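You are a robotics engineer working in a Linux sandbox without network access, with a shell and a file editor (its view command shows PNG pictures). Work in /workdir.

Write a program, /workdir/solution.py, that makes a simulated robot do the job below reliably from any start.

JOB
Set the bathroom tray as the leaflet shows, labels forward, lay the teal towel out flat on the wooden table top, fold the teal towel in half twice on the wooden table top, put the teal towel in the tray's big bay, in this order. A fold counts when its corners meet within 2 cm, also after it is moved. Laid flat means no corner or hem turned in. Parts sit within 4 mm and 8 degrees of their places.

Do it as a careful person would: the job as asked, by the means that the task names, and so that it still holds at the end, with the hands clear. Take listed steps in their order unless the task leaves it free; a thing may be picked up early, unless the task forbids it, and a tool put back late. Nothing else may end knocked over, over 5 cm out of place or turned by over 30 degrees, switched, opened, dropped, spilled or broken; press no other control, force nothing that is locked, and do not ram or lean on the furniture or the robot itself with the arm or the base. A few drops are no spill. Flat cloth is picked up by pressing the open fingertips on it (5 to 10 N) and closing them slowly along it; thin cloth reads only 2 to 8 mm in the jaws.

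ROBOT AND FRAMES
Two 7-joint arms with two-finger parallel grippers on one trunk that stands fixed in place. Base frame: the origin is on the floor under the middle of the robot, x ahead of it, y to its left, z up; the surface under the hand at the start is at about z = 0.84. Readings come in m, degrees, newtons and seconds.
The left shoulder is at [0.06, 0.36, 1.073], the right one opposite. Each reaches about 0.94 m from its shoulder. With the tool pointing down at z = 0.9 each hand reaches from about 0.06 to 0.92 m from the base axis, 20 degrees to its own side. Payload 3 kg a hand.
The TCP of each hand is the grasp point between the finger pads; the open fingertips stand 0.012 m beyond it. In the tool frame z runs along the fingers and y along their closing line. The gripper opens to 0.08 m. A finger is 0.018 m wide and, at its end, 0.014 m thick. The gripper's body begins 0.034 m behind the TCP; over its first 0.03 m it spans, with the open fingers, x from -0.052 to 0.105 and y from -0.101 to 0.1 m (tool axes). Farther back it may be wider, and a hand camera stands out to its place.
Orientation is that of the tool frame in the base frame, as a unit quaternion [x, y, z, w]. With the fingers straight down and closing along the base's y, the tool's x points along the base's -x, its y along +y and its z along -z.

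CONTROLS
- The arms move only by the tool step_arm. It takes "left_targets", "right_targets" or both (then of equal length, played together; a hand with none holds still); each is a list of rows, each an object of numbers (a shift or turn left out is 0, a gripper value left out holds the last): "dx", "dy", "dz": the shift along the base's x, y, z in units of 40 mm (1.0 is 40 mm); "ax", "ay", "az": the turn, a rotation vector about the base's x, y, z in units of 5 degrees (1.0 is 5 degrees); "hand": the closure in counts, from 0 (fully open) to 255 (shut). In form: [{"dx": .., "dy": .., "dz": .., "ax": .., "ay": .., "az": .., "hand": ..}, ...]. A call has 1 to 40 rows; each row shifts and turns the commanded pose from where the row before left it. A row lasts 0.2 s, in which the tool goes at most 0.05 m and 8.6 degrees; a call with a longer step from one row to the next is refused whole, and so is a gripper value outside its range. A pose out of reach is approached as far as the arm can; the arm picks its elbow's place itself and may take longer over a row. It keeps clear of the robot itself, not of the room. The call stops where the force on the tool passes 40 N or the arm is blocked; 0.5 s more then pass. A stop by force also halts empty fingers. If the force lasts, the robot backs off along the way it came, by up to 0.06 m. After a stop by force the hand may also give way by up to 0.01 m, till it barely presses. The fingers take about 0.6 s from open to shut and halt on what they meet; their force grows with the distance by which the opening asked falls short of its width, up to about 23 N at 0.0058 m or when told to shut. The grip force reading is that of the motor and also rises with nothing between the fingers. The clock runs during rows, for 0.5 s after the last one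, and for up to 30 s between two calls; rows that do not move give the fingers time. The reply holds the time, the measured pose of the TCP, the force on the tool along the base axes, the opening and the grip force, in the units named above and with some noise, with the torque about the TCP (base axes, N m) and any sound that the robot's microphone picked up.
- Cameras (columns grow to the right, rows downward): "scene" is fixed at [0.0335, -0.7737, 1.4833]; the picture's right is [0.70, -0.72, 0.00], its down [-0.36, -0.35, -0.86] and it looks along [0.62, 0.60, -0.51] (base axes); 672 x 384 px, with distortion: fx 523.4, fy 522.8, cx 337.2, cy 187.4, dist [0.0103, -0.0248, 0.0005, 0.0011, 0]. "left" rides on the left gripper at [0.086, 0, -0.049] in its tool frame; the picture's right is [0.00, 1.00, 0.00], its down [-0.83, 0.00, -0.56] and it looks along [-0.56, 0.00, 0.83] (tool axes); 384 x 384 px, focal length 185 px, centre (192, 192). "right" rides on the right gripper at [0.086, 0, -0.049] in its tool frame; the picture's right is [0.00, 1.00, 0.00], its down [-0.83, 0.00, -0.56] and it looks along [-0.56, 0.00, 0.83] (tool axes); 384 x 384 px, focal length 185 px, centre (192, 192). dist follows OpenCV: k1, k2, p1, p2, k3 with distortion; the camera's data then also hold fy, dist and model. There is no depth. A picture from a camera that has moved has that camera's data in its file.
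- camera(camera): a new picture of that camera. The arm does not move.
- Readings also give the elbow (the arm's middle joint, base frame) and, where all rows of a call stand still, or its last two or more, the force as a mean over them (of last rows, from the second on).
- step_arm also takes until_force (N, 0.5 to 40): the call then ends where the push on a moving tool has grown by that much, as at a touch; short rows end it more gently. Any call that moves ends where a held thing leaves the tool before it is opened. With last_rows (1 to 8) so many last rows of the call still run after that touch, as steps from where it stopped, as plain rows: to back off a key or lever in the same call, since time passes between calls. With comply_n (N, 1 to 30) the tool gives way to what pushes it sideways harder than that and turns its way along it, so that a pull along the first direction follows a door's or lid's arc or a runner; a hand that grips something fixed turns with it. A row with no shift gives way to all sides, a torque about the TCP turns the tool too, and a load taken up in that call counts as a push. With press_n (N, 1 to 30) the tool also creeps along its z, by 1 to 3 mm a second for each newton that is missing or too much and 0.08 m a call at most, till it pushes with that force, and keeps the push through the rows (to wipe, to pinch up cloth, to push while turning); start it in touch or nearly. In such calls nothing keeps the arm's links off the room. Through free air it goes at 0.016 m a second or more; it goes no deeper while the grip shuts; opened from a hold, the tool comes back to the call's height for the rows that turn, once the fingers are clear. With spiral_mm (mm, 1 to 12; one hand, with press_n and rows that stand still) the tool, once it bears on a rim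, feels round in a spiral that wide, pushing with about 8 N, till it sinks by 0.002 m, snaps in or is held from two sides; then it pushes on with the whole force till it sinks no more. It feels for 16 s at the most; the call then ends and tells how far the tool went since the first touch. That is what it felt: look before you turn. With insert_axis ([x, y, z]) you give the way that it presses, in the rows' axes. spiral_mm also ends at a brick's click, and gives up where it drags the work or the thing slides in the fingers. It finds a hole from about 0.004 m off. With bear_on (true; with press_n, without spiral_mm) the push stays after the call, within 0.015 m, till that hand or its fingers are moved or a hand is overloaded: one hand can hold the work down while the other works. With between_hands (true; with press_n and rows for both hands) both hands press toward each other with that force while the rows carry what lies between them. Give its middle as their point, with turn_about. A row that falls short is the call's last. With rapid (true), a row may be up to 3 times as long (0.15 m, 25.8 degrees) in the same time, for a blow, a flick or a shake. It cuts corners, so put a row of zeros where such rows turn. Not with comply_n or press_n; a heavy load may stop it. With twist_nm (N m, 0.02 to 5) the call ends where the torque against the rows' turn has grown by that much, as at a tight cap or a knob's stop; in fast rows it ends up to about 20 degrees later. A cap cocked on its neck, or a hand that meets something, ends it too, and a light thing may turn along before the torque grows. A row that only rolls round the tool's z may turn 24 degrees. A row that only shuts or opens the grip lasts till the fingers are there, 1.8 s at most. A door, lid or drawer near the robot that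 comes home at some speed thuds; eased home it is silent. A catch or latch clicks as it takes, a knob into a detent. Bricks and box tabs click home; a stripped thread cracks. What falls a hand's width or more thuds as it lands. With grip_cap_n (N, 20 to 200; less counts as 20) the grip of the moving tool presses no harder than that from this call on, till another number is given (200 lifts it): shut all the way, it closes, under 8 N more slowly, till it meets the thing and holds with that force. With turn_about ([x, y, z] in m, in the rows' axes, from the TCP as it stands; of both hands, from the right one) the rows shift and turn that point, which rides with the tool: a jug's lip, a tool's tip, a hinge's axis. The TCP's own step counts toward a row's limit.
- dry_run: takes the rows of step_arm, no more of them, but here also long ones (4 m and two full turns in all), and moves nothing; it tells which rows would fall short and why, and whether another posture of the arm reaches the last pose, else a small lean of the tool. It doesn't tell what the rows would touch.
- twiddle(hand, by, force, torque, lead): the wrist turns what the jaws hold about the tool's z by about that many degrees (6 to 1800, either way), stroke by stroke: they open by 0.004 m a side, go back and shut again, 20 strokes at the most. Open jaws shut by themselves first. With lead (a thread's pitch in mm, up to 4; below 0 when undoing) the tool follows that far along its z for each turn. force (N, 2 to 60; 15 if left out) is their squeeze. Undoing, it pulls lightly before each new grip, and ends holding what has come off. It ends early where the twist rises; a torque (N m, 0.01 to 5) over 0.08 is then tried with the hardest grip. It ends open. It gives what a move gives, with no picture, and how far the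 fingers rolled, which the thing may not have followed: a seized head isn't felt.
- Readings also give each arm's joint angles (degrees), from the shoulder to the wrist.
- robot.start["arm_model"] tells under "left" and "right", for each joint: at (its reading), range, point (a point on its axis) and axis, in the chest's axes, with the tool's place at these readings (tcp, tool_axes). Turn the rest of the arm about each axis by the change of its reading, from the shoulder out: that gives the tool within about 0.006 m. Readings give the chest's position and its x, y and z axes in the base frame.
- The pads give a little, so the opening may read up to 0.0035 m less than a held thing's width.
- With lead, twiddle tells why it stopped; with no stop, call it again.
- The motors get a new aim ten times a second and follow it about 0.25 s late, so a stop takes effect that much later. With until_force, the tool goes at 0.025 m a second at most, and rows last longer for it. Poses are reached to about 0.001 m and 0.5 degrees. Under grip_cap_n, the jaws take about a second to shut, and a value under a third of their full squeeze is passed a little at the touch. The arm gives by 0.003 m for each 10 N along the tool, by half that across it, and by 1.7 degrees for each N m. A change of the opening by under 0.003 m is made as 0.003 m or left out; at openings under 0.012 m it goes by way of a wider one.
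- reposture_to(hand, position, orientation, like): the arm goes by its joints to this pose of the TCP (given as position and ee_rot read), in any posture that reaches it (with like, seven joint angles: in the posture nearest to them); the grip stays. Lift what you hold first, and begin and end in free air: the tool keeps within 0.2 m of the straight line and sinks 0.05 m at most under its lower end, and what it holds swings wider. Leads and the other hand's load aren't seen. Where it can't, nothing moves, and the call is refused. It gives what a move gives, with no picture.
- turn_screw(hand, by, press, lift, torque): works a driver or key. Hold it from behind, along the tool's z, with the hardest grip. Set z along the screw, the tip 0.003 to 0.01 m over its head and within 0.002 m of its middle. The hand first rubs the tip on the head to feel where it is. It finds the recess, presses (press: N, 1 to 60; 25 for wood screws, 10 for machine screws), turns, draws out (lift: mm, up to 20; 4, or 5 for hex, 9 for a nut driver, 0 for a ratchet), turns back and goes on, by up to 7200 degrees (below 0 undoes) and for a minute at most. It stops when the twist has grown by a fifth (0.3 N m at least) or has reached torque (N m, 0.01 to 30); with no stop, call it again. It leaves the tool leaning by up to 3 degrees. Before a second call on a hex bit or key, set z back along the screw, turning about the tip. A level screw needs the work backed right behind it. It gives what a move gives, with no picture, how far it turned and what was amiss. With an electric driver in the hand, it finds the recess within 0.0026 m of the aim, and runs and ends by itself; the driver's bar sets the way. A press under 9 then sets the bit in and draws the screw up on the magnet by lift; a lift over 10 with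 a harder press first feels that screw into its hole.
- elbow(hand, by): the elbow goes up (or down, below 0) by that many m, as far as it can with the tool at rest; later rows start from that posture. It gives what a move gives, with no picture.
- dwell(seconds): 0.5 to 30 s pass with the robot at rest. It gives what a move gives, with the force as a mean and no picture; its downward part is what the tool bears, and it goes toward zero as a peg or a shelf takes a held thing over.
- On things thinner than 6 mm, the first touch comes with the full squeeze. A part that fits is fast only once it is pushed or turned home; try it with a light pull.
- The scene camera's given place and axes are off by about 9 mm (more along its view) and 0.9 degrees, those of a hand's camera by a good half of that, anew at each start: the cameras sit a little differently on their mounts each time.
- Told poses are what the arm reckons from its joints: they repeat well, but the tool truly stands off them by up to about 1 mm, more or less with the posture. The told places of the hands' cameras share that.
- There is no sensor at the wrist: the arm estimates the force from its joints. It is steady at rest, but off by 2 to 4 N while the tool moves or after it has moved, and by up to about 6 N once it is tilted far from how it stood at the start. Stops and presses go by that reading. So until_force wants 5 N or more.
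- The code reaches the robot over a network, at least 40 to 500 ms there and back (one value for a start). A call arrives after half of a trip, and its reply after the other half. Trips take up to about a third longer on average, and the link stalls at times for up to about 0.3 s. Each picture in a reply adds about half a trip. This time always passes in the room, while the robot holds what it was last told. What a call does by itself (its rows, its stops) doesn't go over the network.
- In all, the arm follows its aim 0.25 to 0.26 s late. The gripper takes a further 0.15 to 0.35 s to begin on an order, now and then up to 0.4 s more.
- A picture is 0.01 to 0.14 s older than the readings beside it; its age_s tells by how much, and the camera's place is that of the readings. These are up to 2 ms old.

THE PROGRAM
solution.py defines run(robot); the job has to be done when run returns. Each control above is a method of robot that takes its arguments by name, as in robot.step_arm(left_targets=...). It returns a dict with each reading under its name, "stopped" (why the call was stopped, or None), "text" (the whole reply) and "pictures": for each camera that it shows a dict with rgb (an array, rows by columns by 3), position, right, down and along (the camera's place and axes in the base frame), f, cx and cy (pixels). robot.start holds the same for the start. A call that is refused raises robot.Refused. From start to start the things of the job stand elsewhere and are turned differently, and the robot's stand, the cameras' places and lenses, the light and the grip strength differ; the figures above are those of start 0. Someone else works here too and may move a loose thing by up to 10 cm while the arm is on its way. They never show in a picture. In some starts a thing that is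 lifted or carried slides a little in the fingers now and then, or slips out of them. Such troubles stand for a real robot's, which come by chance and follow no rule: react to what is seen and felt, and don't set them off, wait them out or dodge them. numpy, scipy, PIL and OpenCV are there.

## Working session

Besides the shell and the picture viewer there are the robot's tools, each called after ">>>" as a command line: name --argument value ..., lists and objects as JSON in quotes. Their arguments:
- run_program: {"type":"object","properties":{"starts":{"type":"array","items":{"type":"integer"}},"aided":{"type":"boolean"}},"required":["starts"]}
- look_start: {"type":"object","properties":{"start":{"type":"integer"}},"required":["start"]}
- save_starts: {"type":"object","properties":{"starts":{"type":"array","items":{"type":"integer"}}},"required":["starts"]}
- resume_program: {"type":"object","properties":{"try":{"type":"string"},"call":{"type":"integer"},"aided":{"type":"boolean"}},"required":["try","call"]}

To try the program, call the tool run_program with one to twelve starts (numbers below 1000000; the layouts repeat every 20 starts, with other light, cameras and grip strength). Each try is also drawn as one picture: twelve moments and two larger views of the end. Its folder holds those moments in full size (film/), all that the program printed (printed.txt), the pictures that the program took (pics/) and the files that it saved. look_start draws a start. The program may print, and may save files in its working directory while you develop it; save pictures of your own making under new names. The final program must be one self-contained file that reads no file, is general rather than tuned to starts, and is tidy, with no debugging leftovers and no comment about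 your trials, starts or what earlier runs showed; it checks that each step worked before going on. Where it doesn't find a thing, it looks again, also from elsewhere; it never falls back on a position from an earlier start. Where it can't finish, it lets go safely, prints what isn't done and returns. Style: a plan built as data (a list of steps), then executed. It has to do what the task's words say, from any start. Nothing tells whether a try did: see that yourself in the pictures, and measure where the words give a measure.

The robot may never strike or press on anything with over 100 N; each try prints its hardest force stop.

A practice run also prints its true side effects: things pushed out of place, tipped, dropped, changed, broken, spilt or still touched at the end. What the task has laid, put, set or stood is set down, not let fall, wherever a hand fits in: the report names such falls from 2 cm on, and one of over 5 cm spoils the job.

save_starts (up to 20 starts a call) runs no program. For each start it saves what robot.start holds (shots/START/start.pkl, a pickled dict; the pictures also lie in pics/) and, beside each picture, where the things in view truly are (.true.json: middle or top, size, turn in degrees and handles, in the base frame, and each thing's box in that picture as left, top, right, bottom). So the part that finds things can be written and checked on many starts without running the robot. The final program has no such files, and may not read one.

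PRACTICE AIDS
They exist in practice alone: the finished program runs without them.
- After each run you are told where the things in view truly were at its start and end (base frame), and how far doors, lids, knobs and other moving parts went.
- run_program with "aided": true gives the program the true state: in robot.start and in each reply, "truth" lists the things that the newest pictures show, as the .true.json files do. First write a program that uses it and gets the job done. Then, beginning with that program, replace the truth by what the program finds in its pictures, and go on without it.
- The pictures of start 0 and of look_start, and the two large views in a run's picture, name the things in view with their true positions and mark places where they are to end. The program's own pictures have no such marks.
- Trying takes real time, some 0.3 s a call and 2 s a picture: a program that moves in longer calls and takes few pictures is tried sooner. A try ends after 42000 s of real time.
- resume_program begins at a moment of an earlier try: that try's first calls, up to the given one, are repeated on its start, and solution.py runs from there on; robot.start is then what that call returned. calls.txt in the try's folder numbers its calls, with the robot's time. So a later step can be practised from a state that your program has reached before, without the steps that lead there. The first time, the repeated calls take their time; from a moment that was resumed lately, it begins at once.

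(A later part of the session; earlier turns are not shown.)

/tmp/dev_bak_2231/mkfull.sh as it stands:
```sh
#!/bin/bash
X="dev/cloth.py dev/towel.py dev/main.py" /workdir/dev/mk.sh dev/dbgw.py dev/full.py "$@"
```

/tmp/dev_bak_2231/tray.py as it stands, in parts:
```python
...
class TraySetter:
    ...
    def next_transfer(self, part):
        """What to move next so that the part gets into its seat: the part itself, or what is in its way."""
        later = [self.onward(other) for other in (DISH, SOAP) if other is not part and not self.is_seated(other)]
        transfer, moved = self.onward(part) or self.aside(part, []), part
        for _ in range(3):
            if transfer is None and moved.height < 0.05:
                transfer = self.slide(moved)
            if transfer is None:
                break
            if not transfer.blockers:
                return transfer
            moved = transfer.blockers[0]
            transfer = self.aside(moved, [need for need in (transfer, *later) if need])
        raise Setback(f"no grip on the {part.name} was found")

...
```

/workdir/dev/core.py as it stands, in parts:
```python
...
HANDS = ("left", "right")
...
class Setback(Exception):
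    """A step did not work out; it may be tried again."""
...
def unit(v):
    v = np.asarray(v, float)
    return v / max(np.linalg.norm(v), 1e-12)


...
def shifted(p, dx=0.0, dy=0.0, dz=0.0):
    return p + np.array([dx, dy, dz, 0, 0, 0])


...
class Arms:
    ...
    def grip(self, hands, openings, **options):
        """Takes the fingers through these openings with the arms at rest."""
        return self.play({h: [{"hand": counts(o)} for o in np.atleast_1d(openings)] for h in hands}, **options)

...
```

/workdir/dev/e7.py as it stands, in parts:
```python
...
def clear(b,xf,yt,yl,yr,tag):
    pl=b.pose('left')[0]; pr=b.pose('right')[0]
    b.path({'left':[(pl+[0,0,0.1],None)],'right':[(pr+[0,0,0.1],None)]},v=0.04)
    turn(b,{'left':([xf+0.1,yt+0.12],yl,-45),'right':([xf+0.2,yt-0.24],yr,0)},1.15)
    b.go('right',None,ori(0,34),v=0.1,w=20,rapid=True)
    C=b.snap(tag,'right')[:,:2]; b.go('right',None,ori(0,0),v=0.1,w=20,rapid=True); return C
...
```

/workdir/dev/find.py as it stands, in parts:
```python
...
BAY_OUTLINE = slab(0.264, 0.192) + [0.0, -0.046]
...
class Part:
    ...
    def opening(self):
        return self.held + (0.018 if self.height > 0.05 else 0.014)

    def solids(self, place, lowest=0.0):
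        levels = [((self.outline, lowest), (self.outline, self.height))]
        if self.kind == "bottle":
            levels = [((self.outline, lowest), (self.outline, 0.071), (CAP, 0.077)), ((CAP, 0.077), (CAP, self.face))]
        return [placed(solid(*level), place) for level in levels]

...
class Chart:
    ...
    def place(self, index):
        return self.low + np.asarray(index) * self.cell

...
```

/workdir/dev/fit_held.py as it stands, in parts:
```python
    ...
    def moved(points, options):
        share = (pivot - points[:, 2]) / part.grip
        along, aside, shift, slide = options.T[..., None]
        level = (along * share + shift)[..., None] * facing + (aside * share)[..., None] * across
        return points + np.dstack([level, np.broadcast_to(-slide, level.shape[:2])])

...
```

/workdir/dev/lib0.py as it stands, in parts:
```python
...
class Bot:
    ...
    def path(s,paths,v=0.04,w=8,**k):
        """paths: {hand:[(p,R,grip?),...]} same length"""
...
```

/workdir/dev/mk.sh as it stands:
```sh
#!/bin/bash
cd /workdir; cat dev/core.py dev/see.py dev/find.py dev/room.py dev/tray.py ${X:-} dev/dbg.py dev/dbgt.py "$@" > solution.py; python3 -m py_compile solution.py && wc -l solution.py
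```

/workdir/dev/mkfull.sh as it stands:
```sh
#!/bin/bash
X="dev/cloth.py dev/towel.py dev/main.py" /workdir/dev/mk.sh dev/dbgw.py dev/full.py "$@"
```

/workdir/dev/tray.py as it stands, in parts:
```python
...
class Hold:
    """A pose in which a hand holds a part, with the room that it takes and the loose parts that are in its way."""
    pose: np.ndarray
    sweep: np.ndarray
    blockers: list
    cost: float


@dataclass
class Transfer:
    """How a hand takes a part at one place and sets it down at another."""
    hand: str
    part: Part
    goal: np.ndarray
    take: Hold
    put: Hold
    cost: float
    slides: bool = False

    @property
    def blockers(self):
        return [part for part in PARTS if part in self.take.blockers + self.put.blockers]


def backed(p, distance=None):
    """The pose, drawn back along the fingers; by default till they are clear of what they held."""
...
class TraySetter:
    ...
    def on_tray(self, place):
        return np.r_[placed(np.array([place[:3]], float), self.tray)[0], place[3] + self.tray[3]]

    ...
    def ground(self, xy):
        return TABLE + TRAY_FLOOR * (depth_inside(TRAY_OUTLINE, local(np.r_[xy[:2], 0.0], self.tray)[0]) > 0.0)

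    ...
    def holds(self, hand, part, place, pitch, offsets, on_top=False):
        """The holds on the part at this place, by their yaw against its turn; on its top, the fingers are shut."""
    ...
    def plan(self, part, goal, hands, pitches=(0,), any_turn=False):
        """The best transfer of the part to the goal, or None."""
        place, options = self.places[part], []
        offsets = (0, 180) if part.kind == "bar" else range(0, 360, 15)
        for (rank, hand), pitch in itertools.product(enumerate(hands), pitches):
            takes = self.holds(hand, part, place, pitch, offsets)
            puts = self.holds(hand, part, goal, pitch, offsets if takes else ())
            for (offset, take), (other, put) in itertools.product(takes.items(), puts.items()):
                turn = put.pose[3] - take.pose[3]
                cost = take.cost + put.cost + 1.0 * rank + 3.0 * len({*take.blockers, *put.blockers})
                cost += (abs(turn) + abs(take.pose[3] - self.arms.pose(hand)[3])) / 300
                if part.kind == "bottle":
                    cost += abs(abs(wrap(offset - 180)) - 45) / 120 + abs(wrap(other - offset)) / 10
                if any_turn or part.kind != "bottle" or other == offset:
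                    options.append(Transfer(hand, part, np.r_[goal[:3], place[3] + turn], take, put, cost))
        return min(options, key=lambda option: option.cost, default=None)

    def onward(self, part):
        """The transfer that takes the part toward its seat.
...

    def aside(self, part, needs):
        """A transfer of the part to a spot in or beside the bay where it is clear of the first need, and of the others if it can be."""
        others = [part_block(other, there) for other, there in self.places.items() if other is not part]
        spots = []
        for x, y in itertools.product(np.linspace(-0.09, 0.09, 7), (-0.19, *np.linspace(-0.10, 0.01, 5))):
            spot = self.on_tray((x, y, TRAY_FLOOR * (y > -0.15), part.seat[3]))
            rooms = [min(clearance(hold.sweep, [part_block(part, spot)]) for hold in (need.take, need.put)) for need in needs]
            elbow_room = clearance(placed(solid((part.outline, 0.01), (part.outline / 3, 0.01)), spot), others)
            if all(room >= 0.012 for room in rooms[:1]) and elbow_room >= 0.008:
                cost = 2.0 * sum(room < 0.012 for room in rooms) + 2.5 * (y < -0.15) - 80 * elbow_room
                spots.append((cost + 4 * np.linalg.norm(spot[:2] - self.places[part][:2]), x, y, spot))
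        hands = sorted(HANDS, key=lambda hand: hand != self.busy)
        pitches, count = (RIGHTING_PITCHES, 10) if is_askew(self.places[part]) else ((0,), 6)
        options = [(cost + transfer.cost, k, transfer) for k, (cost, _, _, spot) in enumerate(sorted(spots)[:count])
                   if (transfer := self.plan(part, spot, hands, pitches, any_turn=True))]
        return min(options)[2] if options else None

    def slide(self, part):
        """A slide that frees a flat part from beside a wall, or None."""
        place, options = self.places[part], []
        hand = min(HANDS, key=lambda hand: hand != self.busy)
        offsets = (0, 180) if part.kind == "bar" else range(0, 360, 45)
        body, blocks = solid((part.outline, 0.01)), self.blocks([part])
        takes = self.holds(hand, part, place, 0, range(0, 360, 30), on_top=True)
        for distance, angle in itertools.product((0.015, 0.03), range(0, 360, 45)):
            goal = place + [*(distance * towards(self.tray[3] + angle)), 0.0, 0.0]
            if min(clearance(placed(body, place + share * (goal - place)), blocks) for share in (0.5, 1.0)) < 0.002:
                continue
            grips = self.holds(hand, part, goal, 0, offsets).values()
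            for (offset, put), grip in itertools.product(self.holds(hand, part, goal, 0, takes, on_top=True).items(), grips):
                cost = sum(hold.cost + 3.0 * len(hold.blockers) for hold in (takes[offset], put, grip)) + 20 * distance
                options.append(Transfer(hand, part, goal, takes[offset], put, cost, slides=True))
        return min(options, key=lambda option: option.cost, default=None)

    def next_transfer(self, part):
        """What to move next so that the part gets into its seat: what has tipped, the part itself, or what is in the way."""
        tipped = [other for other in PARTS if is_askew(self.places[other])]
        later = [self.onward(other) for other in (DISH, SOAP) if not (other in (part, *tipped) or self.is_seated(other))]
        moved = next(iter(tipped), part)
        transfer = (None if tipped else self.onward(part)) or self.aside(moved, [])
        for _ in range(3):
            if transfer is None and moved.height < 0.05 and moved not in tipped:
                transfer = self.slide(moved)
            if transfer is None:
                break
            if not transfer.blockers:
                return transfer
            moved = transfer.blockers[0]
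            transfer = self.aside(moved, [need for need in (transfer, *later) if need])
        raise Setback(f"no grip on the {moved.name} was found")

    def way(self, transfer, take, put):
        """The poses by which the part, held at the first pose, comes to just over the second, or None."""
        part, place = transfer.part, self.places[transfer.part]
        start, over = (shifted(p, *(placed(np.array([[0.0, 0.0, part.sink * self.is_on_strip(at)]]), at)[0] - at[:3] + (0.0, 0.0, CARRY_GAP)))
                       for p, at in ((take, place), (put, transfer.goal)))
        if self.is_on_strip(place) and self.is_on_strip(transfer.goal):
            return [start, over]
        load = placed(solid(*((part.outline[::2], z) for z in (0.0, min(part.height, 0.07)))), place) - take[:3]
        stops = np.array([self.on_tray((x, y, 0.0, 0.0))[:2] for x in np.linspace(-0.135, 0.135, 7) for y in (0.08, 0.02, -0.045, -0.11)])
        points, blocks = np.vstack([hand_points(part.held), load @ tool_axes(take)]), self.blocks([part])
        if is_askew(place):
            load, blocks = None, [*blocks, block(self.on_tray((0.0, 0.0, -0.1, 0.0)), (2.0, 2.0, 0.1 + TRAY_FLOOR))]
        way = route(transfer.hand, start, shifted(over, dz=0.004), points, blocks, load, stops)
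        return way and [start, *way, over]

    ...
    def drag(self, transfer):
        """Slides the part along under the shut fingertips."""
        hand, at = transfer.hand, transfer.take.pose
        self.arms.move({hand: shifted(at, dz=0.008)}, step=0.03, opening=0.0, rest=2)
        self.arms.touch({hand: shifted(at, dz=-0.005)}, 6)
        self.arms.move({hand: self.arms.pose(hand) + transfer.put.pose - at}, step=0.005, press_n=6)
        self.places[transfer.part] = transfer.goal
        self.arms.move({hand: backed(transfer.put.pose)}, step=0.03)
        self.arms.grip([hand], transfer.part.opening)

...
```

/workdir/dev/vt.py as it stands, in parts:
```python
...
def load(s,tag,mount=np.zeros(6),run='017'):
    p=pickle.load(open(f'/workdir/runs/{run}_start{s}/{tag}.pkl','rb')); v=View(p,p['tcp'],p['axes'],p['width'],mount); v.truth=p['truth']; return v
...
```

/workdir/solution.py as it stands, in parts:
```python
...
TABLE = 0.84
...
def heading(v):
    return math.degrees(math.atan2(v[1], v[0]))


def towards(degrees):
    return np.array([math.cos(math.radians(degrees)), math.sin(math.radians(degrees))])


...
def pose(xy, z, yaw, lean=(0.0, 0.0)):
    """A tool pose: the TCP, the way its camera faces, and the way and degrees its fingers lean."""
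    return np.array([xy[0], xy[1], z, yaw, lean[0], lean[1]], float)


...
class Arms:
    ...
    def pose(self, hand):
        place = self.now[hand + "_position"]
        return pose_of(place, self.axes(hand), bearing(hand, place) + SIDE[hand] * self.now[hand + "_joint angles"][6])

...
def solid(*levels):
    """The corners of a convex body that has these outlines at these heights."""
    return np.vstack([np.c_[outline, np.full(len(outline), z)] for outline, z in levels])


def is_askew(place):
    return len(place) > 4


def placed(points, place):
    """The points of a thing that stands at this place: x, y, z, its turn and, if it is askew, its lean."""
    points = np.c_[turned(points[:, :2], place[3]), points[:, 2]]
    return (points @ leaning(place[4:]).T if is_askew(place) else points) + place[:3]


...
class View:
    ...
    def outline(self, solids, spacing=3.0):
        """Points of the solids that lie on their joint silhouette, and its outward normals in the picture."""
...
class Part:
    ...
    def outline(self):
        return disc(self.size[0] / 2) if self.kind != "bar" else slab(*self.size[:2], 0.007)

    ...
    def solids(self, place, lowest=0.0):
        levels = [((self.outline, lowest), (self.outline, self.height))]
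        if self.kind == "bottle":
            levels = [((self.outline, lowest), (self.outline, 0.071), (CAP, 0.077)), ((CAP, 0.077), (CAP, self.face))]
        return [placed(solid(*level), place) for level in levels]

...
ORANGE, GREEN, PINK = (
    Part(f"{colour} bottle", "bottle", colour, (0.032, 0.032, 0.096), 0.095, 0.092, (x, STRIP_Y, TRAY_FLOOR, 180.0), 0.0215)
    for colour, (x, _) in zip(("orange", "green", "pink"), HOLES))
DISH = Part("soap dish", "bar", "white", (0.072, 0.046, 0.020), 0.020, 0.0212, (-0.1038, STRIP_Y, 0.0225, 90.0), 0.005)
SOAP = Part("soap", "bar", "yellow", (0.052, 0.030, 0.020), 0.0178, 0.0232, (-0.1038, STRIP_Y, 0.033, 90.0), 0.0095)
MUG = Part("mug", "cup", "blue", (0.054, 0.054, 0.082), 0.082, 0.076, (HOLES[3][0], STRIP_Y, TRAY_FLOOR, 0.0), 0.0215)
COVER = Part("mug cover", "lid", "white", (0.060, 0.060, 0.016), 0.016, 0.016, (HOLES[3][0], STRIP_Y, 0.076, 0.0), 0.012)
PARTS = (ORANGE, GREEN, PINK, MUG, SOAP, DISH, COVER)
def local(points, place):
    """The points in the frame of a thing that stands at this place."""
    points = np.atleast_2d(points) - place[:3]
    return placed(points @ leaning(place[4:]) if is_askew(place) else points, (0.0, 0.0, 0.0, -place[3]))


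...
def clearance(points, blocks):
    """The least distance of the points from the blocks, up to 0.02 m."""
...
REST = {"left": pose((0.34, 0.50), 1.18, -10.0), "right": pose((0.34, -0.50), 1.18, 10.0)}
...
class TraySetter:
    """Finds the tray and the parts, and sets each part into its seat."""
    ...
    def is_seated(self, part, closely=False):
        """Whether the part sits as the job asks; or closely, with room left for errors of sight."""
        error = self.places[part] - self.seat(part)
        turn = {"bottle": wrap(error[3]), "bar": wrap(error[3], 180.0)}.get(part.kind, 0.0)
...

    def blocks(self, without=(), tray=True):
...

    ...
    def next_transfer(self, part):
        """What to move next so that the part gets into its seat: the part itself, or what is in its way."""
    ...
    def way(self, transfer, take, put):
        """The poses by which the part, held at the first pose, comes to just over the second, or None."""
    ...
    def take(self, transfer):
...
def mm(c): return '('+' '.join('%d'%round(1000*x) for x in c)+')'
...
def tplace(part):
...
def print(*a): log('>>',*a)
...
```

```bash
cd /workdir; cat > dev/t_tip.py <<'E'
exec(open('/workdir/dev/t_plan.py').read().split('def one')[0])
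def tipped(T,p,a,b,rng):
    for _ in range(400):
        xy=a+(b-a)*rng.random()*.8+rng.normal(0,.012,2); ang=rng.uniform(0,360); tall=p.height>.05
        B=T.blocks([p]); best=None
        for tilt in ((90,82,75,68,60,50) if tall else (18,25,35)):
            pl=np.r_[xy,0,ang if p.kind!='bar' else rng.uniform(0,180),tilt*towards(ang)]
            P=np.vstack(p.solids(pl)); pl[2]+=T.ground(P[P[:,2].argmin()])-P[:,2].min()
            P=placed(solid(*((p.outline[::2],z) for z in np.linspace(0,min(p.height,.071 if p.kind=='bottle' else 1),8))),pl); c=clearance(P,B)
            if c>0.0002 and (tilt==90 or c<.003): return pl
def one(seed):
    rng=np.random.default_rng(seed); L=seed%20; TR.clear()
    for c in ['scene','right','left']:
        for t in json.load(open(f'/workdir/shots/{L}/pics/000_{c}.true.json'))['things']: TR[t['name']]=t
    T=TraySetter(type('A',(),dict(pose=staticmethod(lambda h:REST[h]))),None); T.tray=T.first_tray=np.r_[np.array(TR['wooden table top']['top'][:2])+[-0.24,0.41] if 'wooden table top' in TR else np.array(TR['teal towel']['centre'][:2])+[-.006,.397],TABLE,0]; T.places={p:tplace(p) for p in PARTS}; T.busy='left'; o='%d '%seed; t0=time.time(); n=0; k=rng.integers(1,11); show=0
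    try:
      for part in (ORANGE,GREEN,PINK,DISH,SOAP,MUG,COVER):
        for i in range(12):
            if T.is_seated(part): break
            t=T.next_transfer(part); T.busy=t.hand; p=t.part; n+=1; ask=is_askew(T.places[p])
            w=[t.put.pose] if t.slides else T.way(t,t.take.pose,t.put.pose)
            if show or w is None: o+='|%s%s %.0f>%.0f c%.1f h%s'%(t.hand[0],p.name[:2]+p.name[-1],np.linalg.norm(t.take.pose[4:]),np.linalg.norm(t.put.pose[4:]),t.cost,'NONE' if w is None else '%.0f'%((max(q[2] for q in w)-p.grip-TABLE)*1e3))
            if w is None: return o+' !!way'
            if ask: show=0
            pl=tipped(T,p,T.places[p][:2],t.goal[:2],rng) if n==k else None
            T.places[p]=t.goal if pl is None else pl
            if pl is not None: show=1; o+='%s at %s tilt %.0f top to %.0f '%(p.name,mm(local(pl[:3],T.tray)[0,:2]),np.linalg.norm(pl[4:]),heading(-pl[4:]))
        else: o+=' !!loop'
    except Setback as e: o+=' !!'+str(e)
    return o+' %.0fs'%(time.time()-t0)
import multiprocessing as mp
R=mp.Pool(2).map(one,range(int(sys.argv[1]),int(sys.argv[2])))
for o in R:
    if '!!' in o or len(sys.argv)>3: print(o[:200])
print(sum('!!' in o for o in R),'of',sum('tilt' in o for o in R))
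E
dev/mkfull.sh; sed -i 's/^exec(open(.\/workdir\/solution.py.).read())/&; import builtins; print=builtins.print/' dev/t_plan.py; time python3 dev/t_tip.py 0 30 v 2>&1 | tail -32
```

```text
2062 solution.py
0 soap at (-109 17) tilt 18 top to 84  !!no grip on the soap was found 15s
1 green bottle at (67 18) tilt 90 top to -61  !!no grip on the green bottle was found 14s
2 soap dish at (6 -102) tilt 18 top to -18 |rsoh 18>0 c1.8 h27 16s
3 soap dish at (-43 7) tilt 18 top to 89  !!no grip on the soap dish was found 13s
4 soap dish at (-16 -95) tilt 35 top to -94 |lsoh 23>20 c5.0 h38 13s
5 soap dish at (-65 19) tilt 18 top to 41  !!no grip on the soap dish was found 10s
6  12s
7 mug at (52 47) tilt 90 top to -88 |rmug 45>45 c2.8 h23 14s
8 mug at (54 4) tilt 60 top to 133 |lmug 26>60 c3.7 h27 22s
9  15s
10 soap at (-98 0) tilt 35 top to -130  !!no grip on the soap was found 7s
11 pink bottle at (95 -35) tilt 90 top to -127 |lgre 0>0 c1.1 h53 !!no grip on the mug was found 8s
12 mug at (60 13) tilt 90 top to -142  !!no grip on the soap dish was found 13s
13 soap dish at (-47 -100) tilt 25 top to 160  !!no grip on the soap dish was found 12s
14 pink bottle at (68 -98) tilt 90 top to 51  !!no grip on the pink bottle was found 5s
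15 soap at (-82 19) tilt 18 top to 124 |rsop 18>0 c1.4 h26 16s
16  15s
17 soap at (-68 -179) tilt 35 top to -178  !!no grip on the soap was found 9s
18 mug at (67 7) tilt 68 top to 147 |rmug 43>45 c4.8 h23 18s
19 mug at (72 2) tilt 90 top to -68  !!no grip on the mug was found 8s
20 soap at (-77 31) tilt 18 top to -33  !!no grip on the soap was found 11s
21  18s
22 pink bottle at (51 3) tilt 90 top to -8  !!no grip on the pink bottle was found 19s
23 orange bottle at (54 -129) tilt 60 top to 102 |rpie 0>0 c0.5 h37|lore 0>60 c3.7 h50 44s
24 green bottle at (58 6) tilt 90 top to -60  !!no grip on the green bottle was found 8s
25 mug at (30 -7) tilt 90 top to -179 |lmug 30>60 c4.8 h23 19s
26 mug at (-44 9) tilt 82 top to 166  !!no grip on the mug was found 14s
27 orange bottle at (74 -59) tilt 68 top to 155 |lmug 0>0 c0.4 h77|lore 8>60 c3.0 h40 53s
28 pink bottle at (62 -13) tilt 68 top to 114  !!no grip on the pink bottle was found 17s
29 mug at (92 11) tilt 90 top to -172 |lmug 33>60 c5.8 h34 24s
16 of 26
real	4m4.375s
user	7m44.776s
sys	0m1.006s
```

```bash
cd /workdir; python3 - <<'E'
def sub(f,a,b,n=1):
    s=open(f).read(); assert s.count(a)>=1,(f,a); assert n==0 or s.count(a)==n,(f,a,s.count(a)); open(f,'w').write(s.replace(a,b))
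def cut(f,a,b,new):
    s=open(f).read(); i=s.index(a); j=s.index(b,i) if b else len(s); open(f,'w').write(s[:i]+new+s[j:])
T='dev/tray.py'
sub(T," and moved not in tipped:",":")
sub(T,"""            goal = place + [*(distance * towards(self.tray[3] + angle)), 0.0, 0.0]
            if min(clearance(placed(body, place + share * (goal - place)), blocks) for share in (0.5, 1.0)) < 0.002:
                continue
""","""            goal = np.r_[place[:2] + distance * towards(self.tray[3] + angle), self.ground(place), place[3]]
            halfway = goal if is_askew(place) else (place + goal) / 2
            if min(clearance(placed(body, at), blocks) for at in (halfway, goal)) < 0.002:
                continue
""")
sub(T,"itertools.product((0.015, 0.03), range(0, 360, 45))","itertools.product((0.015, 0.03, 0.045), range(0, 360, 45))")
sub(T,'''    def slide(self, part):
        """A slide that frees a flat part from beside a wall, or None."""''','''    def lay_out(self, part):
        """A transfer of a tall part that has tipped to the open table, where it lies with room to be stood up, or None."""
        others, options = self.blocks([part]), []
        for x, angle in itertools.product((-0.05, 0.0, 0.05), (0.0, 180.0)):
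            foot = np.r_[(x, -0.205) + part.height / 2 * towards(angle), part.size[0] / 2, angle]
            goal = np.r_[self.on_tray(foot), 90.0 * towards(self.tray[3] + angle)]
            if clearance(np.vstack(part.solids(goal)), others) >= 0.012:
                options.append(self.plan(part, goal, HANDS, (-90, -70, 70, 90), any_turn=True))
        return min(filter(None, options), key=lambda option: option.cost, default=None)

    def slide(self, part):
        """A slide that frees a flat part from beside or on a wall, or None."""''')
sub(T,"options.append(Transfer(hand, part, np.r_[goal[:3], place[3] + turn], take, put, cost))","options.append(Transfer(hand, part, np.r_[goal[:3], place[3] + turn] if part.kind == \"bottle\" and not is_askew(place) else goal, take, put, cost))")
s=open(T).read(); s=s.replace("np.r_[goal[:3], place[3] + turn] if part.kind == \"bottle\" and not is_askew(place) else goal","goal if is_askew(place) else np.r_[goal[:3], place[3] + turn]"); open(T,'w').write(s)
sub(T,"""            if transfer is None and moved.height < 0.05:
                transfer = self.slide(moved)
""","""            if transfer is None and moved.height < 0.05:
                transfer = self.slide(moved)
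            elif transfer is None and moved in tipped:
                transfer = self.lay_out(moved)
""")
s=open('dev/t_tip.py').read()
s=s.replace("if ask: show=0","if ask and not is_askew(t.goal): return o+' %.0fs'%(time.time()-t0)")
s=s.replace("p.name[:2]+p.name[-1],np","p.name[:2]+p.name[-1]+'~'*t.slides+'_'*is_askew(t.goal),np")
s=s.replace("t=T.next_transfer(part);","t=cached(L,n,T,part) if not show else T.next_transfer(part);")
s=s.replace("def one(seed)","""def cached(L,n,T,part):
    f='/tmp/tc_%d_%d.pkl'%(L,n)
    if os.path.exists(f): h,i,g,a,b,sl=pickle.load(open(f,'rb')); return Transfer(h,PARTS[i],g,Hold(a,0,[],0),Hold(b,0,[],0),0,sl)
    t=T.next_transfer(part); pickle.dump((t.hand,PARTS.index(t.part),t.goal,t.take.pose,t.put.pose,t.slides),open(f,'wb')); return t
def one(seed)""").replace("w=[t.put.pose] if t.slides else","w=[t.put.pose] if t.slides or not show else")
open('dev/t_tip.py','w').write(s)
E
dev/mkfull.sh; time python3 dev/t_tip.py 0 30 v 2>&1 | grep -E "tilt|of" | tail -32
```

```text
2075 solution.py
0 soap at (-109 17) tilt 18 top to 84 |rsop~ 18>0 c1.2 h15 14s
1 green bottle at (67 18) tilt 90 top to -61  !!no grip on the green bottle was found 15s
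2 soap dish at (6 -102) tilt 18 top to -18 |rsoh 18>0 c1.8 h27 24s
3 soap dish at (-43 7) tilt 18 top to 89 |rsoh~ 18>0 c4.1 h7 22s
4 soap dish at (-16 -95) tilt 35 top to -94 |lsoh 23>20 c5.0 h38 13s
5 soap dish at (-65 19) tilt 18 top to 41 |rsoh~ 18>0 c4.7 h7 9s
7 mug at (52 47) tilt 90 top to -88 |rmug 45>45 c2.8 h23 18s
8 mug at (54 4) tilt 60 top to 133 |lmug 26>60 c3.7 h27 37s
10 soap at (-98 0) tilt 35 top to -130  !!no grip on the soap was found 9s
11 pink bottle at (95 -35) tilt 90 top to -127 |lgre 0>0 c1.1 h53 !!no grip on the mug was found 16s
12 mug at (60 13) tilt 90 top to -142  !!no grip on the soap dish was found 18s
13 soap dish at (-47 -100) tilt 25 top to 160  !!no grip on the soap dish was found 17s
14 pink bottle at (68 -98) tilt 90 top to 51  !!no grip on the pink bottle was found 8s
15 soap at (-82 19) tilt 18 top to 124 |rsop 18>0 c1.4 h26 22s
17 soap at (-68 -179) tilt 35 top to -178 |rsop~ 35>0 c2.1 h9 11s
18 mug at (67 7) tilt 68 top to 147 |rmug 43>45 c4.8 h23 16s
19 mug at (72 2) tilt 90 top to -68 |lmug_ 15>15 c4.8 h16|rmug 30>60 c5.3 h48 18s
20 soap at (-77 31) tilt 18 top to -33 |rsop~ 18>0 c2.3 h15 1s
22 pink bottle at (51 3) tilt 90 top to -8  !!no grip on the pink bottle was found 3s
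23 orange bottle at (54 -129) tilt 60 top to 102 |rpie 0>0 c0.5 h37|lore 0>60 c3.7 h50 45s
24 green bottle at (58 6) tilt 90 top to -60  !!no grip on the green bottle was found 3s
25 mug at (30 -7) tilt 90 top to -179 |lmug 30>60 c4.8 h23 5s
26 mug at (-44 9) tilt 82 top to 166  !!no grip on the mug was found 4s
27 orange bottle at (74 -59) tilt 68 top to 155 |lmug 0>0 c0.4 h77|lore 8>60 c3.0 h40 39s
28 pink bottle at (62 -13) tilt 68 top to 114  !!no grip on the pink bottle was found 9s
29 mug at (92 11) tilt 90 top to -172 |lmug 33>60 c5.8 h34 5s
10 of 26
real	4m7.534s
user	5m53.245s
sys	0m0.989s
```

```bash
cd /workdir; python3 - <<'E'
def sub(f,a,b,n=1):
    s=open(f).read(); assert s.count(a)>=1,(f,a); assert n==0 or s.count(a)==n,(f,a,s.count(a)); open(f,'w').write(s.replace(a,b))
def cut(f,a,b,new):
    s=open(f).read(); i=s.index(a); j=s.index(b,i) if b else len(s); open(f,'w').write(s[:i]+new+s[j:])
T='dev/tray.py'
cut(T,'    def slide(','    def way(','''    def slide(self, part):
        """A slide under shut fingertips that frees a flat or tipped part from beside a wall, or None."""
        place, options, blocks = self.places[part], [], self.blocks([part])
        if part.height > 0.05 and not is_askew(place):
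            return None
        hand = min(HANDS, key=lambda hand: hand != self.busy)
        body = placed(solid(*((part.outline, z) for z in np.linspace(0.002, min(part.height, 0.075), 5))), place)
        middle = placed(np.array([[0.0, 0.0, part.height / 2]]), place)[0]
        rise = part.size[0] / 2 if part.height > 0.05 else part.top - part.height / 2
        under_tips = np.r_[middle + (0.0, 0.0, rise - part.top), place[3]]
        takes = self.holds(hand, part, under_tips, 0, range(0, 360, 30), on_top=True)
        for distance, angle in itertools.product((0.015, 0.03, 0.045), range(0, 360, 45)):
            shift = np.r_[distance * towards(self.tray[3] + angle), 0.0, 0.0]
            goal = np.r_[place[:4] + shift, place[4:]]
            halfway, room = (clearance(body + share * shift[:3], blocks) for share in (0.5, 1.0))
            if halfway < 0.001 or room < 0.002:
                continue
            if is_askew(place):
                gains = [6.0 - 300 * room + 10 * np.linalg.norm(local(middle + shift[:3], self.tray)[0, :2] - BAY_OUTLINE.mean(0))]
            else:
                gains = [grip.cost + 3.0 * len(grip.blockers) + 20 * distance for grip in self.holds(hand, part, goal, 0, part.offsets[::3]).values()]
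            for (offset, put), gain in itertools.product(self.holds(hand, part, under_tips + shift, 0, takes, on_top=True).items(), sorted(gains)[:1]):
                cost = sum(hold.cost + 3.0 * len(hold.blockers) for hold in (takes[offset], put)) + gain
                options.append(Transfer(hand, part, goal, takes[offset], put, cost, slides=True))
        return min(options, key=lambda option: option.cost, default=None)

    def unblocked(self, transfer, later):
        """The transfer, or the one that first takes out of its way what is in it; None if that cannot be done."""
        for _ in range(3):
            if transfer is None or not transfer.blockers:
                return transfer
            blocker = transfer.blockers[0]
            transfer = self.aside(blocker, [transfer, *later]) or self.slide(blocker)
        return None

    def next_transfer(self, part):
        """What to move next so that the part gets into its seat: what has tipped, the part itself, or what is in the way."""
        tipped = [other for other in PARTS if is_askew(self.places[other])]
        later = [transfer for other in (DISH, SOAP)
                 if not (other in (part, *tipped) or self.is_seated(other)) and (transfer := self.onward(other))]
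        part, means = (tipped[0], (self.aside, self.lay_out, self.slide)) if tipped else (part, (self.onward, self.aside, self.slide))
        for plan in means:
            if transfer := self.unblocked(plan(part), later):
                return transfer
        raise Setback(f"no grip on the {part.name} was found")

''')
sub(T,"part.offsets[::3]","part.offsets(45)")
sub(T,"""        offsets = (0, 180) if part.kind == "bar" else range(0, 360, 15)
""","")
sub(T,"""            takes = self.holds(hand, part, place, pitch, offsets)
            puts = self.holds(hand, part, goal, pitch, offsets if takes else ())""","""            takes = self.holds(hand, part, place, pitch, part.offsets(15))
            puts = self.holds(hand, part, goal, pitch, part.offsets(15) if takes else ())""")
sub(T,"def aside(self, part, needs):","def aside(self, part, needs=()):")
sub(T,"""        others, options = self.blocks([part]), []
        for x, angle in itertools.product((-0.05, 0.0, 0.05), (0.0, 180.0)):""","""        others, options = self.blocks([part]), []
        for x, angle in itertools.product((-0.05, 0.0, 0.05) if part.height > 0.05 else (), (0.0, 180.0)):""")
sub('dev/find.py','''    def solids(self, place, lowest=0.0):''','''    def offsets(self, step):
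        """The yaws against its turn at which the fingers can close on it."""
        return range(0, 360, 180 if self.kind == "bar" else step)

    def solids(self, place, lowest=0.0):''')
sub(T,"shifted(at, dz=0.008)}, step=0.03, opening=0.0","shifted(at, dz=0.016)}, step=0.03, opening=0.0")
s=open('dev/t_tip.py').read()
s=s.replace("            T.places[p]=t.goal if pl is None else pl\n","""            if t.slides and ask:
                for tilt in ([0] if p.height<.05 else [90]):
                    g=np.r_[t.goal[:4],tilt*unit(t.goal[4:])]; P=np.vstack(p.solids(g)); g[2]+=T.ground(P.mean(0))-P[:,2].min()
                    if clearance(np.vstack(p.solids(g)),T.blocks([p]))>0: t.goal=g if tilt else g[:4]
                if not is_askew(t.goal): return o+' flat'
            T.places[p]=t.goal if pl is None else pl
""")
open('dev/t_tip.py','w').write(s)
E
dev/mkfull.sh; time python3 dev/t_tip.py 0 30 v 2>&1 | grep -E "tilt|of" | sed -E 's/ c[0-9.]+//g' | tail -32
```

```text
2087 solution.py
0 soap at (-109 17) tilt 18 top to 84 |rsop~_ 0>0 h23 flat
1 green bottle at (67 18) tilt 90 top to -61 |rgre~_ 0>0 h-42|rgre~_ 0>0 h-42|rgre~_ 0>0 h-42|rgre~_ 0>0 h-42|rgre~_ 0>0 h-42|rgre~_ 0>0 h-42|rgre~_ 0>0 h-42|rgre~_ 
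2 soap dish at (6 -102) tilt 18 top to -18 |rsoh 18>0 h27 1s
3 soap dish at (-43 7) tilt 18 top to 89 |rsoh~_ 0>0 h19 flat
4 soap dish at (-16 -95) tilt 35 top to -94 |lsoh 23>20 h38 3s
5 soap dish at (-65 19) tilt 18 top to 41 |rsoh~_ 0>0 h18 flat
7 mug at (52 47) tilt 90 top to -88 |rmug 45>45 h23 3s
8 mug at (54 4) tilt 60 top to 133 |lmug 26>60 h27 9s
10 soap at (-98 0) tilt 35 top to -130 |rsop~_ 0>0 h24 flat
11 pink bottle at (95 -35) tilt 90 top to -127 |lgre 0>0 h53|lmug 0>0 h23|lsoh 0>0 h37|lpie 22>68 h47 17s
12 mug at (60 13) tilt 90 top to -142 |lmug_ 15>15 h16|lmug 30>60 h48 16s
13 soap dish at (-47 -100) tilt 25 top to 160 |lsoh~_ 0>0 h17 flat
14 pink bottle at (68 -98) tilt 90 top to 51 |lpie~_ 0>0 h-42|lpie~_ 0>0 h-42|lpie~_ 0>0 h-42|lpie~_ 0>0 h-42|lpie~_ 0>0 h-42|lpie~_ 0>0 h-42|lpie~_ 0>0 h-42|lpie~_ 
15 soap at (-82 19) tilt 18 top to 124 |rsop 18>0 h26 1s
17 soap at (-68 -179) tilt 35 top to -178 |rsop~_ 0>0 h17 flat
18 mug at (67 7) tilt 68 top to 147 |rmug 43>45 h23 7s
19 mug at (72 2) tilt 90 top to -68 |lmug_ 15>15 h16|rmug 30>60 h48 6s
20 soap at (-77 31) tilt 18 top to -33 |rsop~_ 0>0 h22 flat
22 pink bottle at (51 3) tilt 90 top to -8 |lpie~_ 0>0 h-42|lpie_ 15>15 h-31|rpie 30>60 h41 9s
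23 orange bottle at (54 -129) tilt 60 top to 102 |rpie 0>0 h37|lore 0>60 h50 36s
24 green bottle at (58 6) tilt 90 top to -60 |lpie 0>0 h37|lgre~_ 0>0 h-42|lgre~_ 0>0 h-42|lgre~_ 0>0 h-42|lgre~_ 0>0 h-42|lgre~_ 0>0 h-42|lgre~_ 0>0 h-42|lgre~_ 0>0
25 mug at (30 -7) tilt 90 top to -179 |lmug 30>60 h23 3s
26 mug at (-44 9) tilt 82 top to 166 |rmug~_ 0>0 h1|lmug_ 15>15 h16|lmug 30>60 h48 7s
27 orange bottle at (74 -59) tilt 68 top to 155 |lmug 0>0 h77|lore 8>60 h40 20s
28 pink bottle at (62 -13) tilt 68 top to 114 |lpie~_ 0>0 h-25|lmug 0>0 h39|lpie~_ 0>0 h-42|lpie~_ 0>0 h-42|lpie~_ 0>0 h-42|lpie~_ 0>0 h-42|lpie~_ 0>0 h-42|lpie~_ 0>
29 mug at (92 11) tilt 90 top to -172 |lmug 33>60 h34 2s
4 of 26
real	7m35.750s
user	13m40.125s
sys	0m1.196s
```

```bash
cd /workdir; cat > /tmp/d1.py <<'E'
src=open('/workdir/dev/t_tip.py').read().split('import multiprocessing')[0]
exec(src)
_u=TraySetter.unblocked; N=[0]
def u(s,t,l):
    r=_u(s,t,l)
    if any(is_askew(p) for p in s.places.values()):
        N[0]+=1; print('  ',t and (t.hand,t.part.name,np.round(t.take.pose[3:]),[b.name for b in t.blockers],t.slides),'->',r and r.part.name)
        if N[0]%3==0: print({p.name[:6]:mm(local(q[:3],s.tray)[0,:2]) for p,q in s.places.items()})
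        if N[0]>=6:
            p=[p for p in PARTS if is_askew(s.places[p])][0]
            for h in HANDS: print(h,{k:list(s.holds(h,p,s.places[p],k,p.offsets(15))) for k in (-90,-70,-60,-45,45,68,90)})
            sys.exit()
    return r
TraySetter.unblocked=u
one(int(sys.argv[1]))
E
python3 /tmp/d1.py 1 & python3 /tmp/d1.py 14 > /tmp/o14; wait; cat /tmp/o14
```

```text
   None -> None
   None -> None
   ('right', 'green bottle', array([119.,  -0.,   0.]), [], True) -> green bottle
{'orange': '(110 98)', 'green ': '(67 18)', 'pink b': '(60 -100)', 'mug': '(60 -190)', 'soap': '(-88 -15)', 'soap d': '(0 -92)', 'mug co': '(-90 -100)'}
   None -> None
   None -> None
   ('right', 'green bottle', array([29.,  0.,  0.]), [], True) -> green bottle
{'orange': '(110 98)', 'green ': '(52 18)', 'pink b': '(60 -100)', 'mug': '(60 -190)', 'soap': '(-88 -15)', 'soap d': '(0 -92)', 'mug co': '(-90 -100)'}
left {-90: [], -70: [], -60: [], -45: [], 45: [], 68: [], 90: []}
right {-90: [], -70: [], -60: [], -45: [], 45: [], 68: [], 90: []}
   None -> None
   None -> None
   ('left', 'pink bottle', array([-219.,   -0.,    0.]), [], True) -> pink bottle
{'orange': '(26 98)', 'green ': '(85 35)', 'pink b': '(68 -98)', 'mug': '(-5 0)', 'soap': '(-99 -97)', 'soap d': '(0 -92)', 'mug co': '(-95 -192)'}
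   None -> None
   None -> None
   ('left', 'pink bottle', array([-219.,   -0.,    0.]), [], True) -> pink bottle
{'orange': '(26 98)', 'green ': '(85 35)', 'pink b': '(57 -109)', 'mug': '(-5 0)', 'soap': '(-99 -97)', 'soap d': '(0 -92)', 'mug co': '(-95 -192)'}
left {-90: [], -70: [], -60: [], -45: [], 45: [], 68: [], 90: []}
right {-90: [], -70: [], -60: [], -45: [], 45: [], 68: [], 90: []}
```

```bash
cd /workdir; python3 - <<'E'
def sub(f,a,b,n=1):
    s=open(f).read(); assert s.count(a)>=1,(f,a); assert n==0 or s.count(a)==n,(f,a,s.count(a)); open(f,'w').write(s.replace(a,b))
def cut(f,a,b,new):
    s=open(f).read(); i=s.index(a); j=s.index(b,i) if b else len(s); open(f,'w').write(s[:i]+new+s[j:])
T='dev/tray.py'
cut(T,'    def slide(','    def unblocked(','''    def slide(self, part):
        """A slide under shut fingertips that frees a flat or tipped part from beside a wall, or None."""
        place, options, blocks = self.places[part], [], self.blocks([part])
        if part.is_tall and not is_askew(place):
            return None
        hand = min(HANDS, key=lambda hand: hand != self.busy)
        body = placed(solid(*((part.outline, z) for z in np.linspace(0.002, min(part.height, 0.075), 5))), place)
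        rise = part.size[0] / 2 if part.is_tall else part.top - part.height / 2
        under_tips = np.r_[placed(np.array([[0.0, 0.0, part.height / 2]]), place)[0] + (0.0, 0.0, rise - part.top), place[3]]
        takes = self.holds(hand, part, under_tips, 0, range(0, 360, 30), on_top=True)
        for distance, angle in itertools.product((0.015, 0.03, 0.045), range(0, 360, 45)):
            shift = np.r_[distance * towards(self.tray[3] + angle), 0.0, 0.0]
            if clearance(body + shift[:3] / 2, blocks) < 0.001 or clearance(body + shift[:3], blocks) < 0.002:
                continue
            goal = np.r_[place[:4] + shift, place[4:]] if part.is_tall else np.r_[place[:2] + shift[:2], self.ground(place), place[3]]
            gain = min((grip.burden + 20 * distance for pitch in ((-90, 90) if part.is_tall else (0,))
                        for grip in self.holds(hand, part, goal, pitch, part.offsets(180 if part.is_tall else 45)).values()),
                       default=30.0 - 100 * distance)
            for offset, put in self.holds(hand, part, under_tips + shift, 0, takes, on_top=True).items():
                options.append(Transfer(hand, part, goal, takes[offset], put, takes[offset].burden + put.burden + gain, slides=True))
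        return min(options, key=lambda option: option.cost, default=None)

''')
sub(T,'''    blockers: list
    cost: float
''','''    blockers: list
    cost: float

    @property
    def burden(self):
        return self.cost + 3.0 * len(self.blockers)
''')
sub(T,"if part.height > 0.05 else ()","if part.is_tall else ()")
F='dev/find.py'
sub(F,'''    @property
    def top(self):''','''    @property
    def is_tall(self):
        return self.height > 0.05

    @property
    def top(self):''')
s=open(F).read(); s=s.replace("0.018 if self.height > 0.05","0.018 if self.is_tall").replace("part.height > 0.05","part.is_tall"); open(F,'w').write(s)
s=open('dev/t_tip.py').read()
s=s.replace("range(int(sys.argv[1]),int(sys.argv[2]))","eval(sys.argv[1])").replace("len(sys.argv)>3","len(sys.argv)>2").replace("unit(t.goal[4:])","unit(np.r_[t.goal[4:],0,0][:2])").replace("range(12)","range(7)")
open('dev/t_tip.py','w').write(s)
E
dev/mkfull.sh; time python3 dev/t_tip.py '[1,14,24,28,0,10]' v 2>&1 | grep -E "tilt|of" | sed -E 's/ c[0-9.]+//g' | tail -32; python3 dev/t_plan.py 0 3 7 16 | cut -c1-420
```

```text
2091 solution.py
1 green bottle at (67 18) tilt 90 top to -61 |rgre~_ 0>0 h-42|rpie 0>0 h37|rpie 0>0 h53|rpie 0>0 h37|rpie 0>0 h53|rpie 0>0 h37 !!loop|rpie 0>0 h53|rpie 0>0 h37|
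14 pink bottle at (68 -98) tilt 90 top to 51 |lpie~_ 0>0 h-42|lpie~_ 0>0 h-42|lpie~_ 0>0 h-42|lpie~_ 0>0 h-42|lpie~_ 0>0 h-42 !!loop|lpie~_ 0>0 h-42|lpie~_ 0>0
24 green bottle at (58 6) tilt 90 top to -60 |lpie 0>0 h37|lgre~_ 0>0 h-42|rgre 22>68 h47 11s
28 pink bottle at (62 -13) tilt 68 top to 114 |lpie~_ 0>0 h-25|lmug 0>0 h37|lpie~_ 0>0 h-42|lpie_ 0>0 h29|lpie 30>60 h81 18s
0 soap at (-109 17) tilt 18 top to 84 |rsop~ 0>0 h23 1s
10 soap at (-98 0) tilt 35 top to -130 |rsop~ 0>0 h24 1s
2 of 6
0 |lore 45>15/0 c1.0 h44|lgre* -80>-45/0 c0.5 h39|rore 15>15/50 c7.9 h40|lgre 45>45/0 c1.1 h44|rgre 15>15/25 c2.7 h40|lpie 5>-15/0 c0.7 h44|lmug* -60>-60/0 c0.2 h23|rsoh -10>90/0 c2.6 h44|rsop 78>90/0 c1.4 h60|rmug 45>45/0 c0.4 h44|rmur~ 90>90/0 c0.6 h18|rmur 45>45/0 c0.5 h105 15.9s
3 |rore 137>45/0 c2.0 h53|rgre* 216>45/0 c2.0 h39|rpie* 65>45/0 c0.3 h37|rore 105>105/50 c5.3 h40|lgre -15>-15/0 c0.6 h79|lgre 15>15/25 c1.9 h40|lpie -15>-15/0 c0.6 h44|lmug* -75>-75/0 c0.2 h23|rsoh -10>90/0 c2.5 h44|rsop 78>90/0 c1.4 h60|rmug 45>45/0 c0.3 h44|rmur~ 75>75/0 c0.9 h18|rmur 75>45/0 c0.4 h105 20.3s
7 |lore 15>-15/0 c0.8 h44|lgre* 51>-105/0 c1.6 h23|rore 105>105/50 c5.3 h40|lgre -15>-15/0 c0.6 h79|lgre 15>15/25 c1.9 h40|lpie -34>30/0 c0.9 h53|lmug* -75>-75/0 c0.2 h23|rsoh -10>90/0 c2.5 h44|rsop 78>90/0 c1.3 h60|rmug 45>45/0 c0.3 h44|rmur~ 60>60/0 c0.6 h18|rmur 45>45/0 c0.5 h105 15.2s
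16 |lore 45>15/0 c1.2 h44|lpie* -25>-45/0 c0.4 h37|lmug* -45>-45/0 c0.4 h37|rore 90>90/50 c5.2 h40|lgre -152>30/0 c1.6 h44|lgre 15>15/25 c1.9 h40|lpie -15>-15/0 c0.6 h44|rsoh -10>90/0 c2.5 h44|rsop 78>90/0 c1.4 h60|rmug 45>45/0 c0.3 h53|rmur~ 90>90/0 c0.7 h18|rmur 45>45/0 c0.6 h105 18.4s
real	3m18.766s
user	5m34.475s
sys	0m0.558s
```

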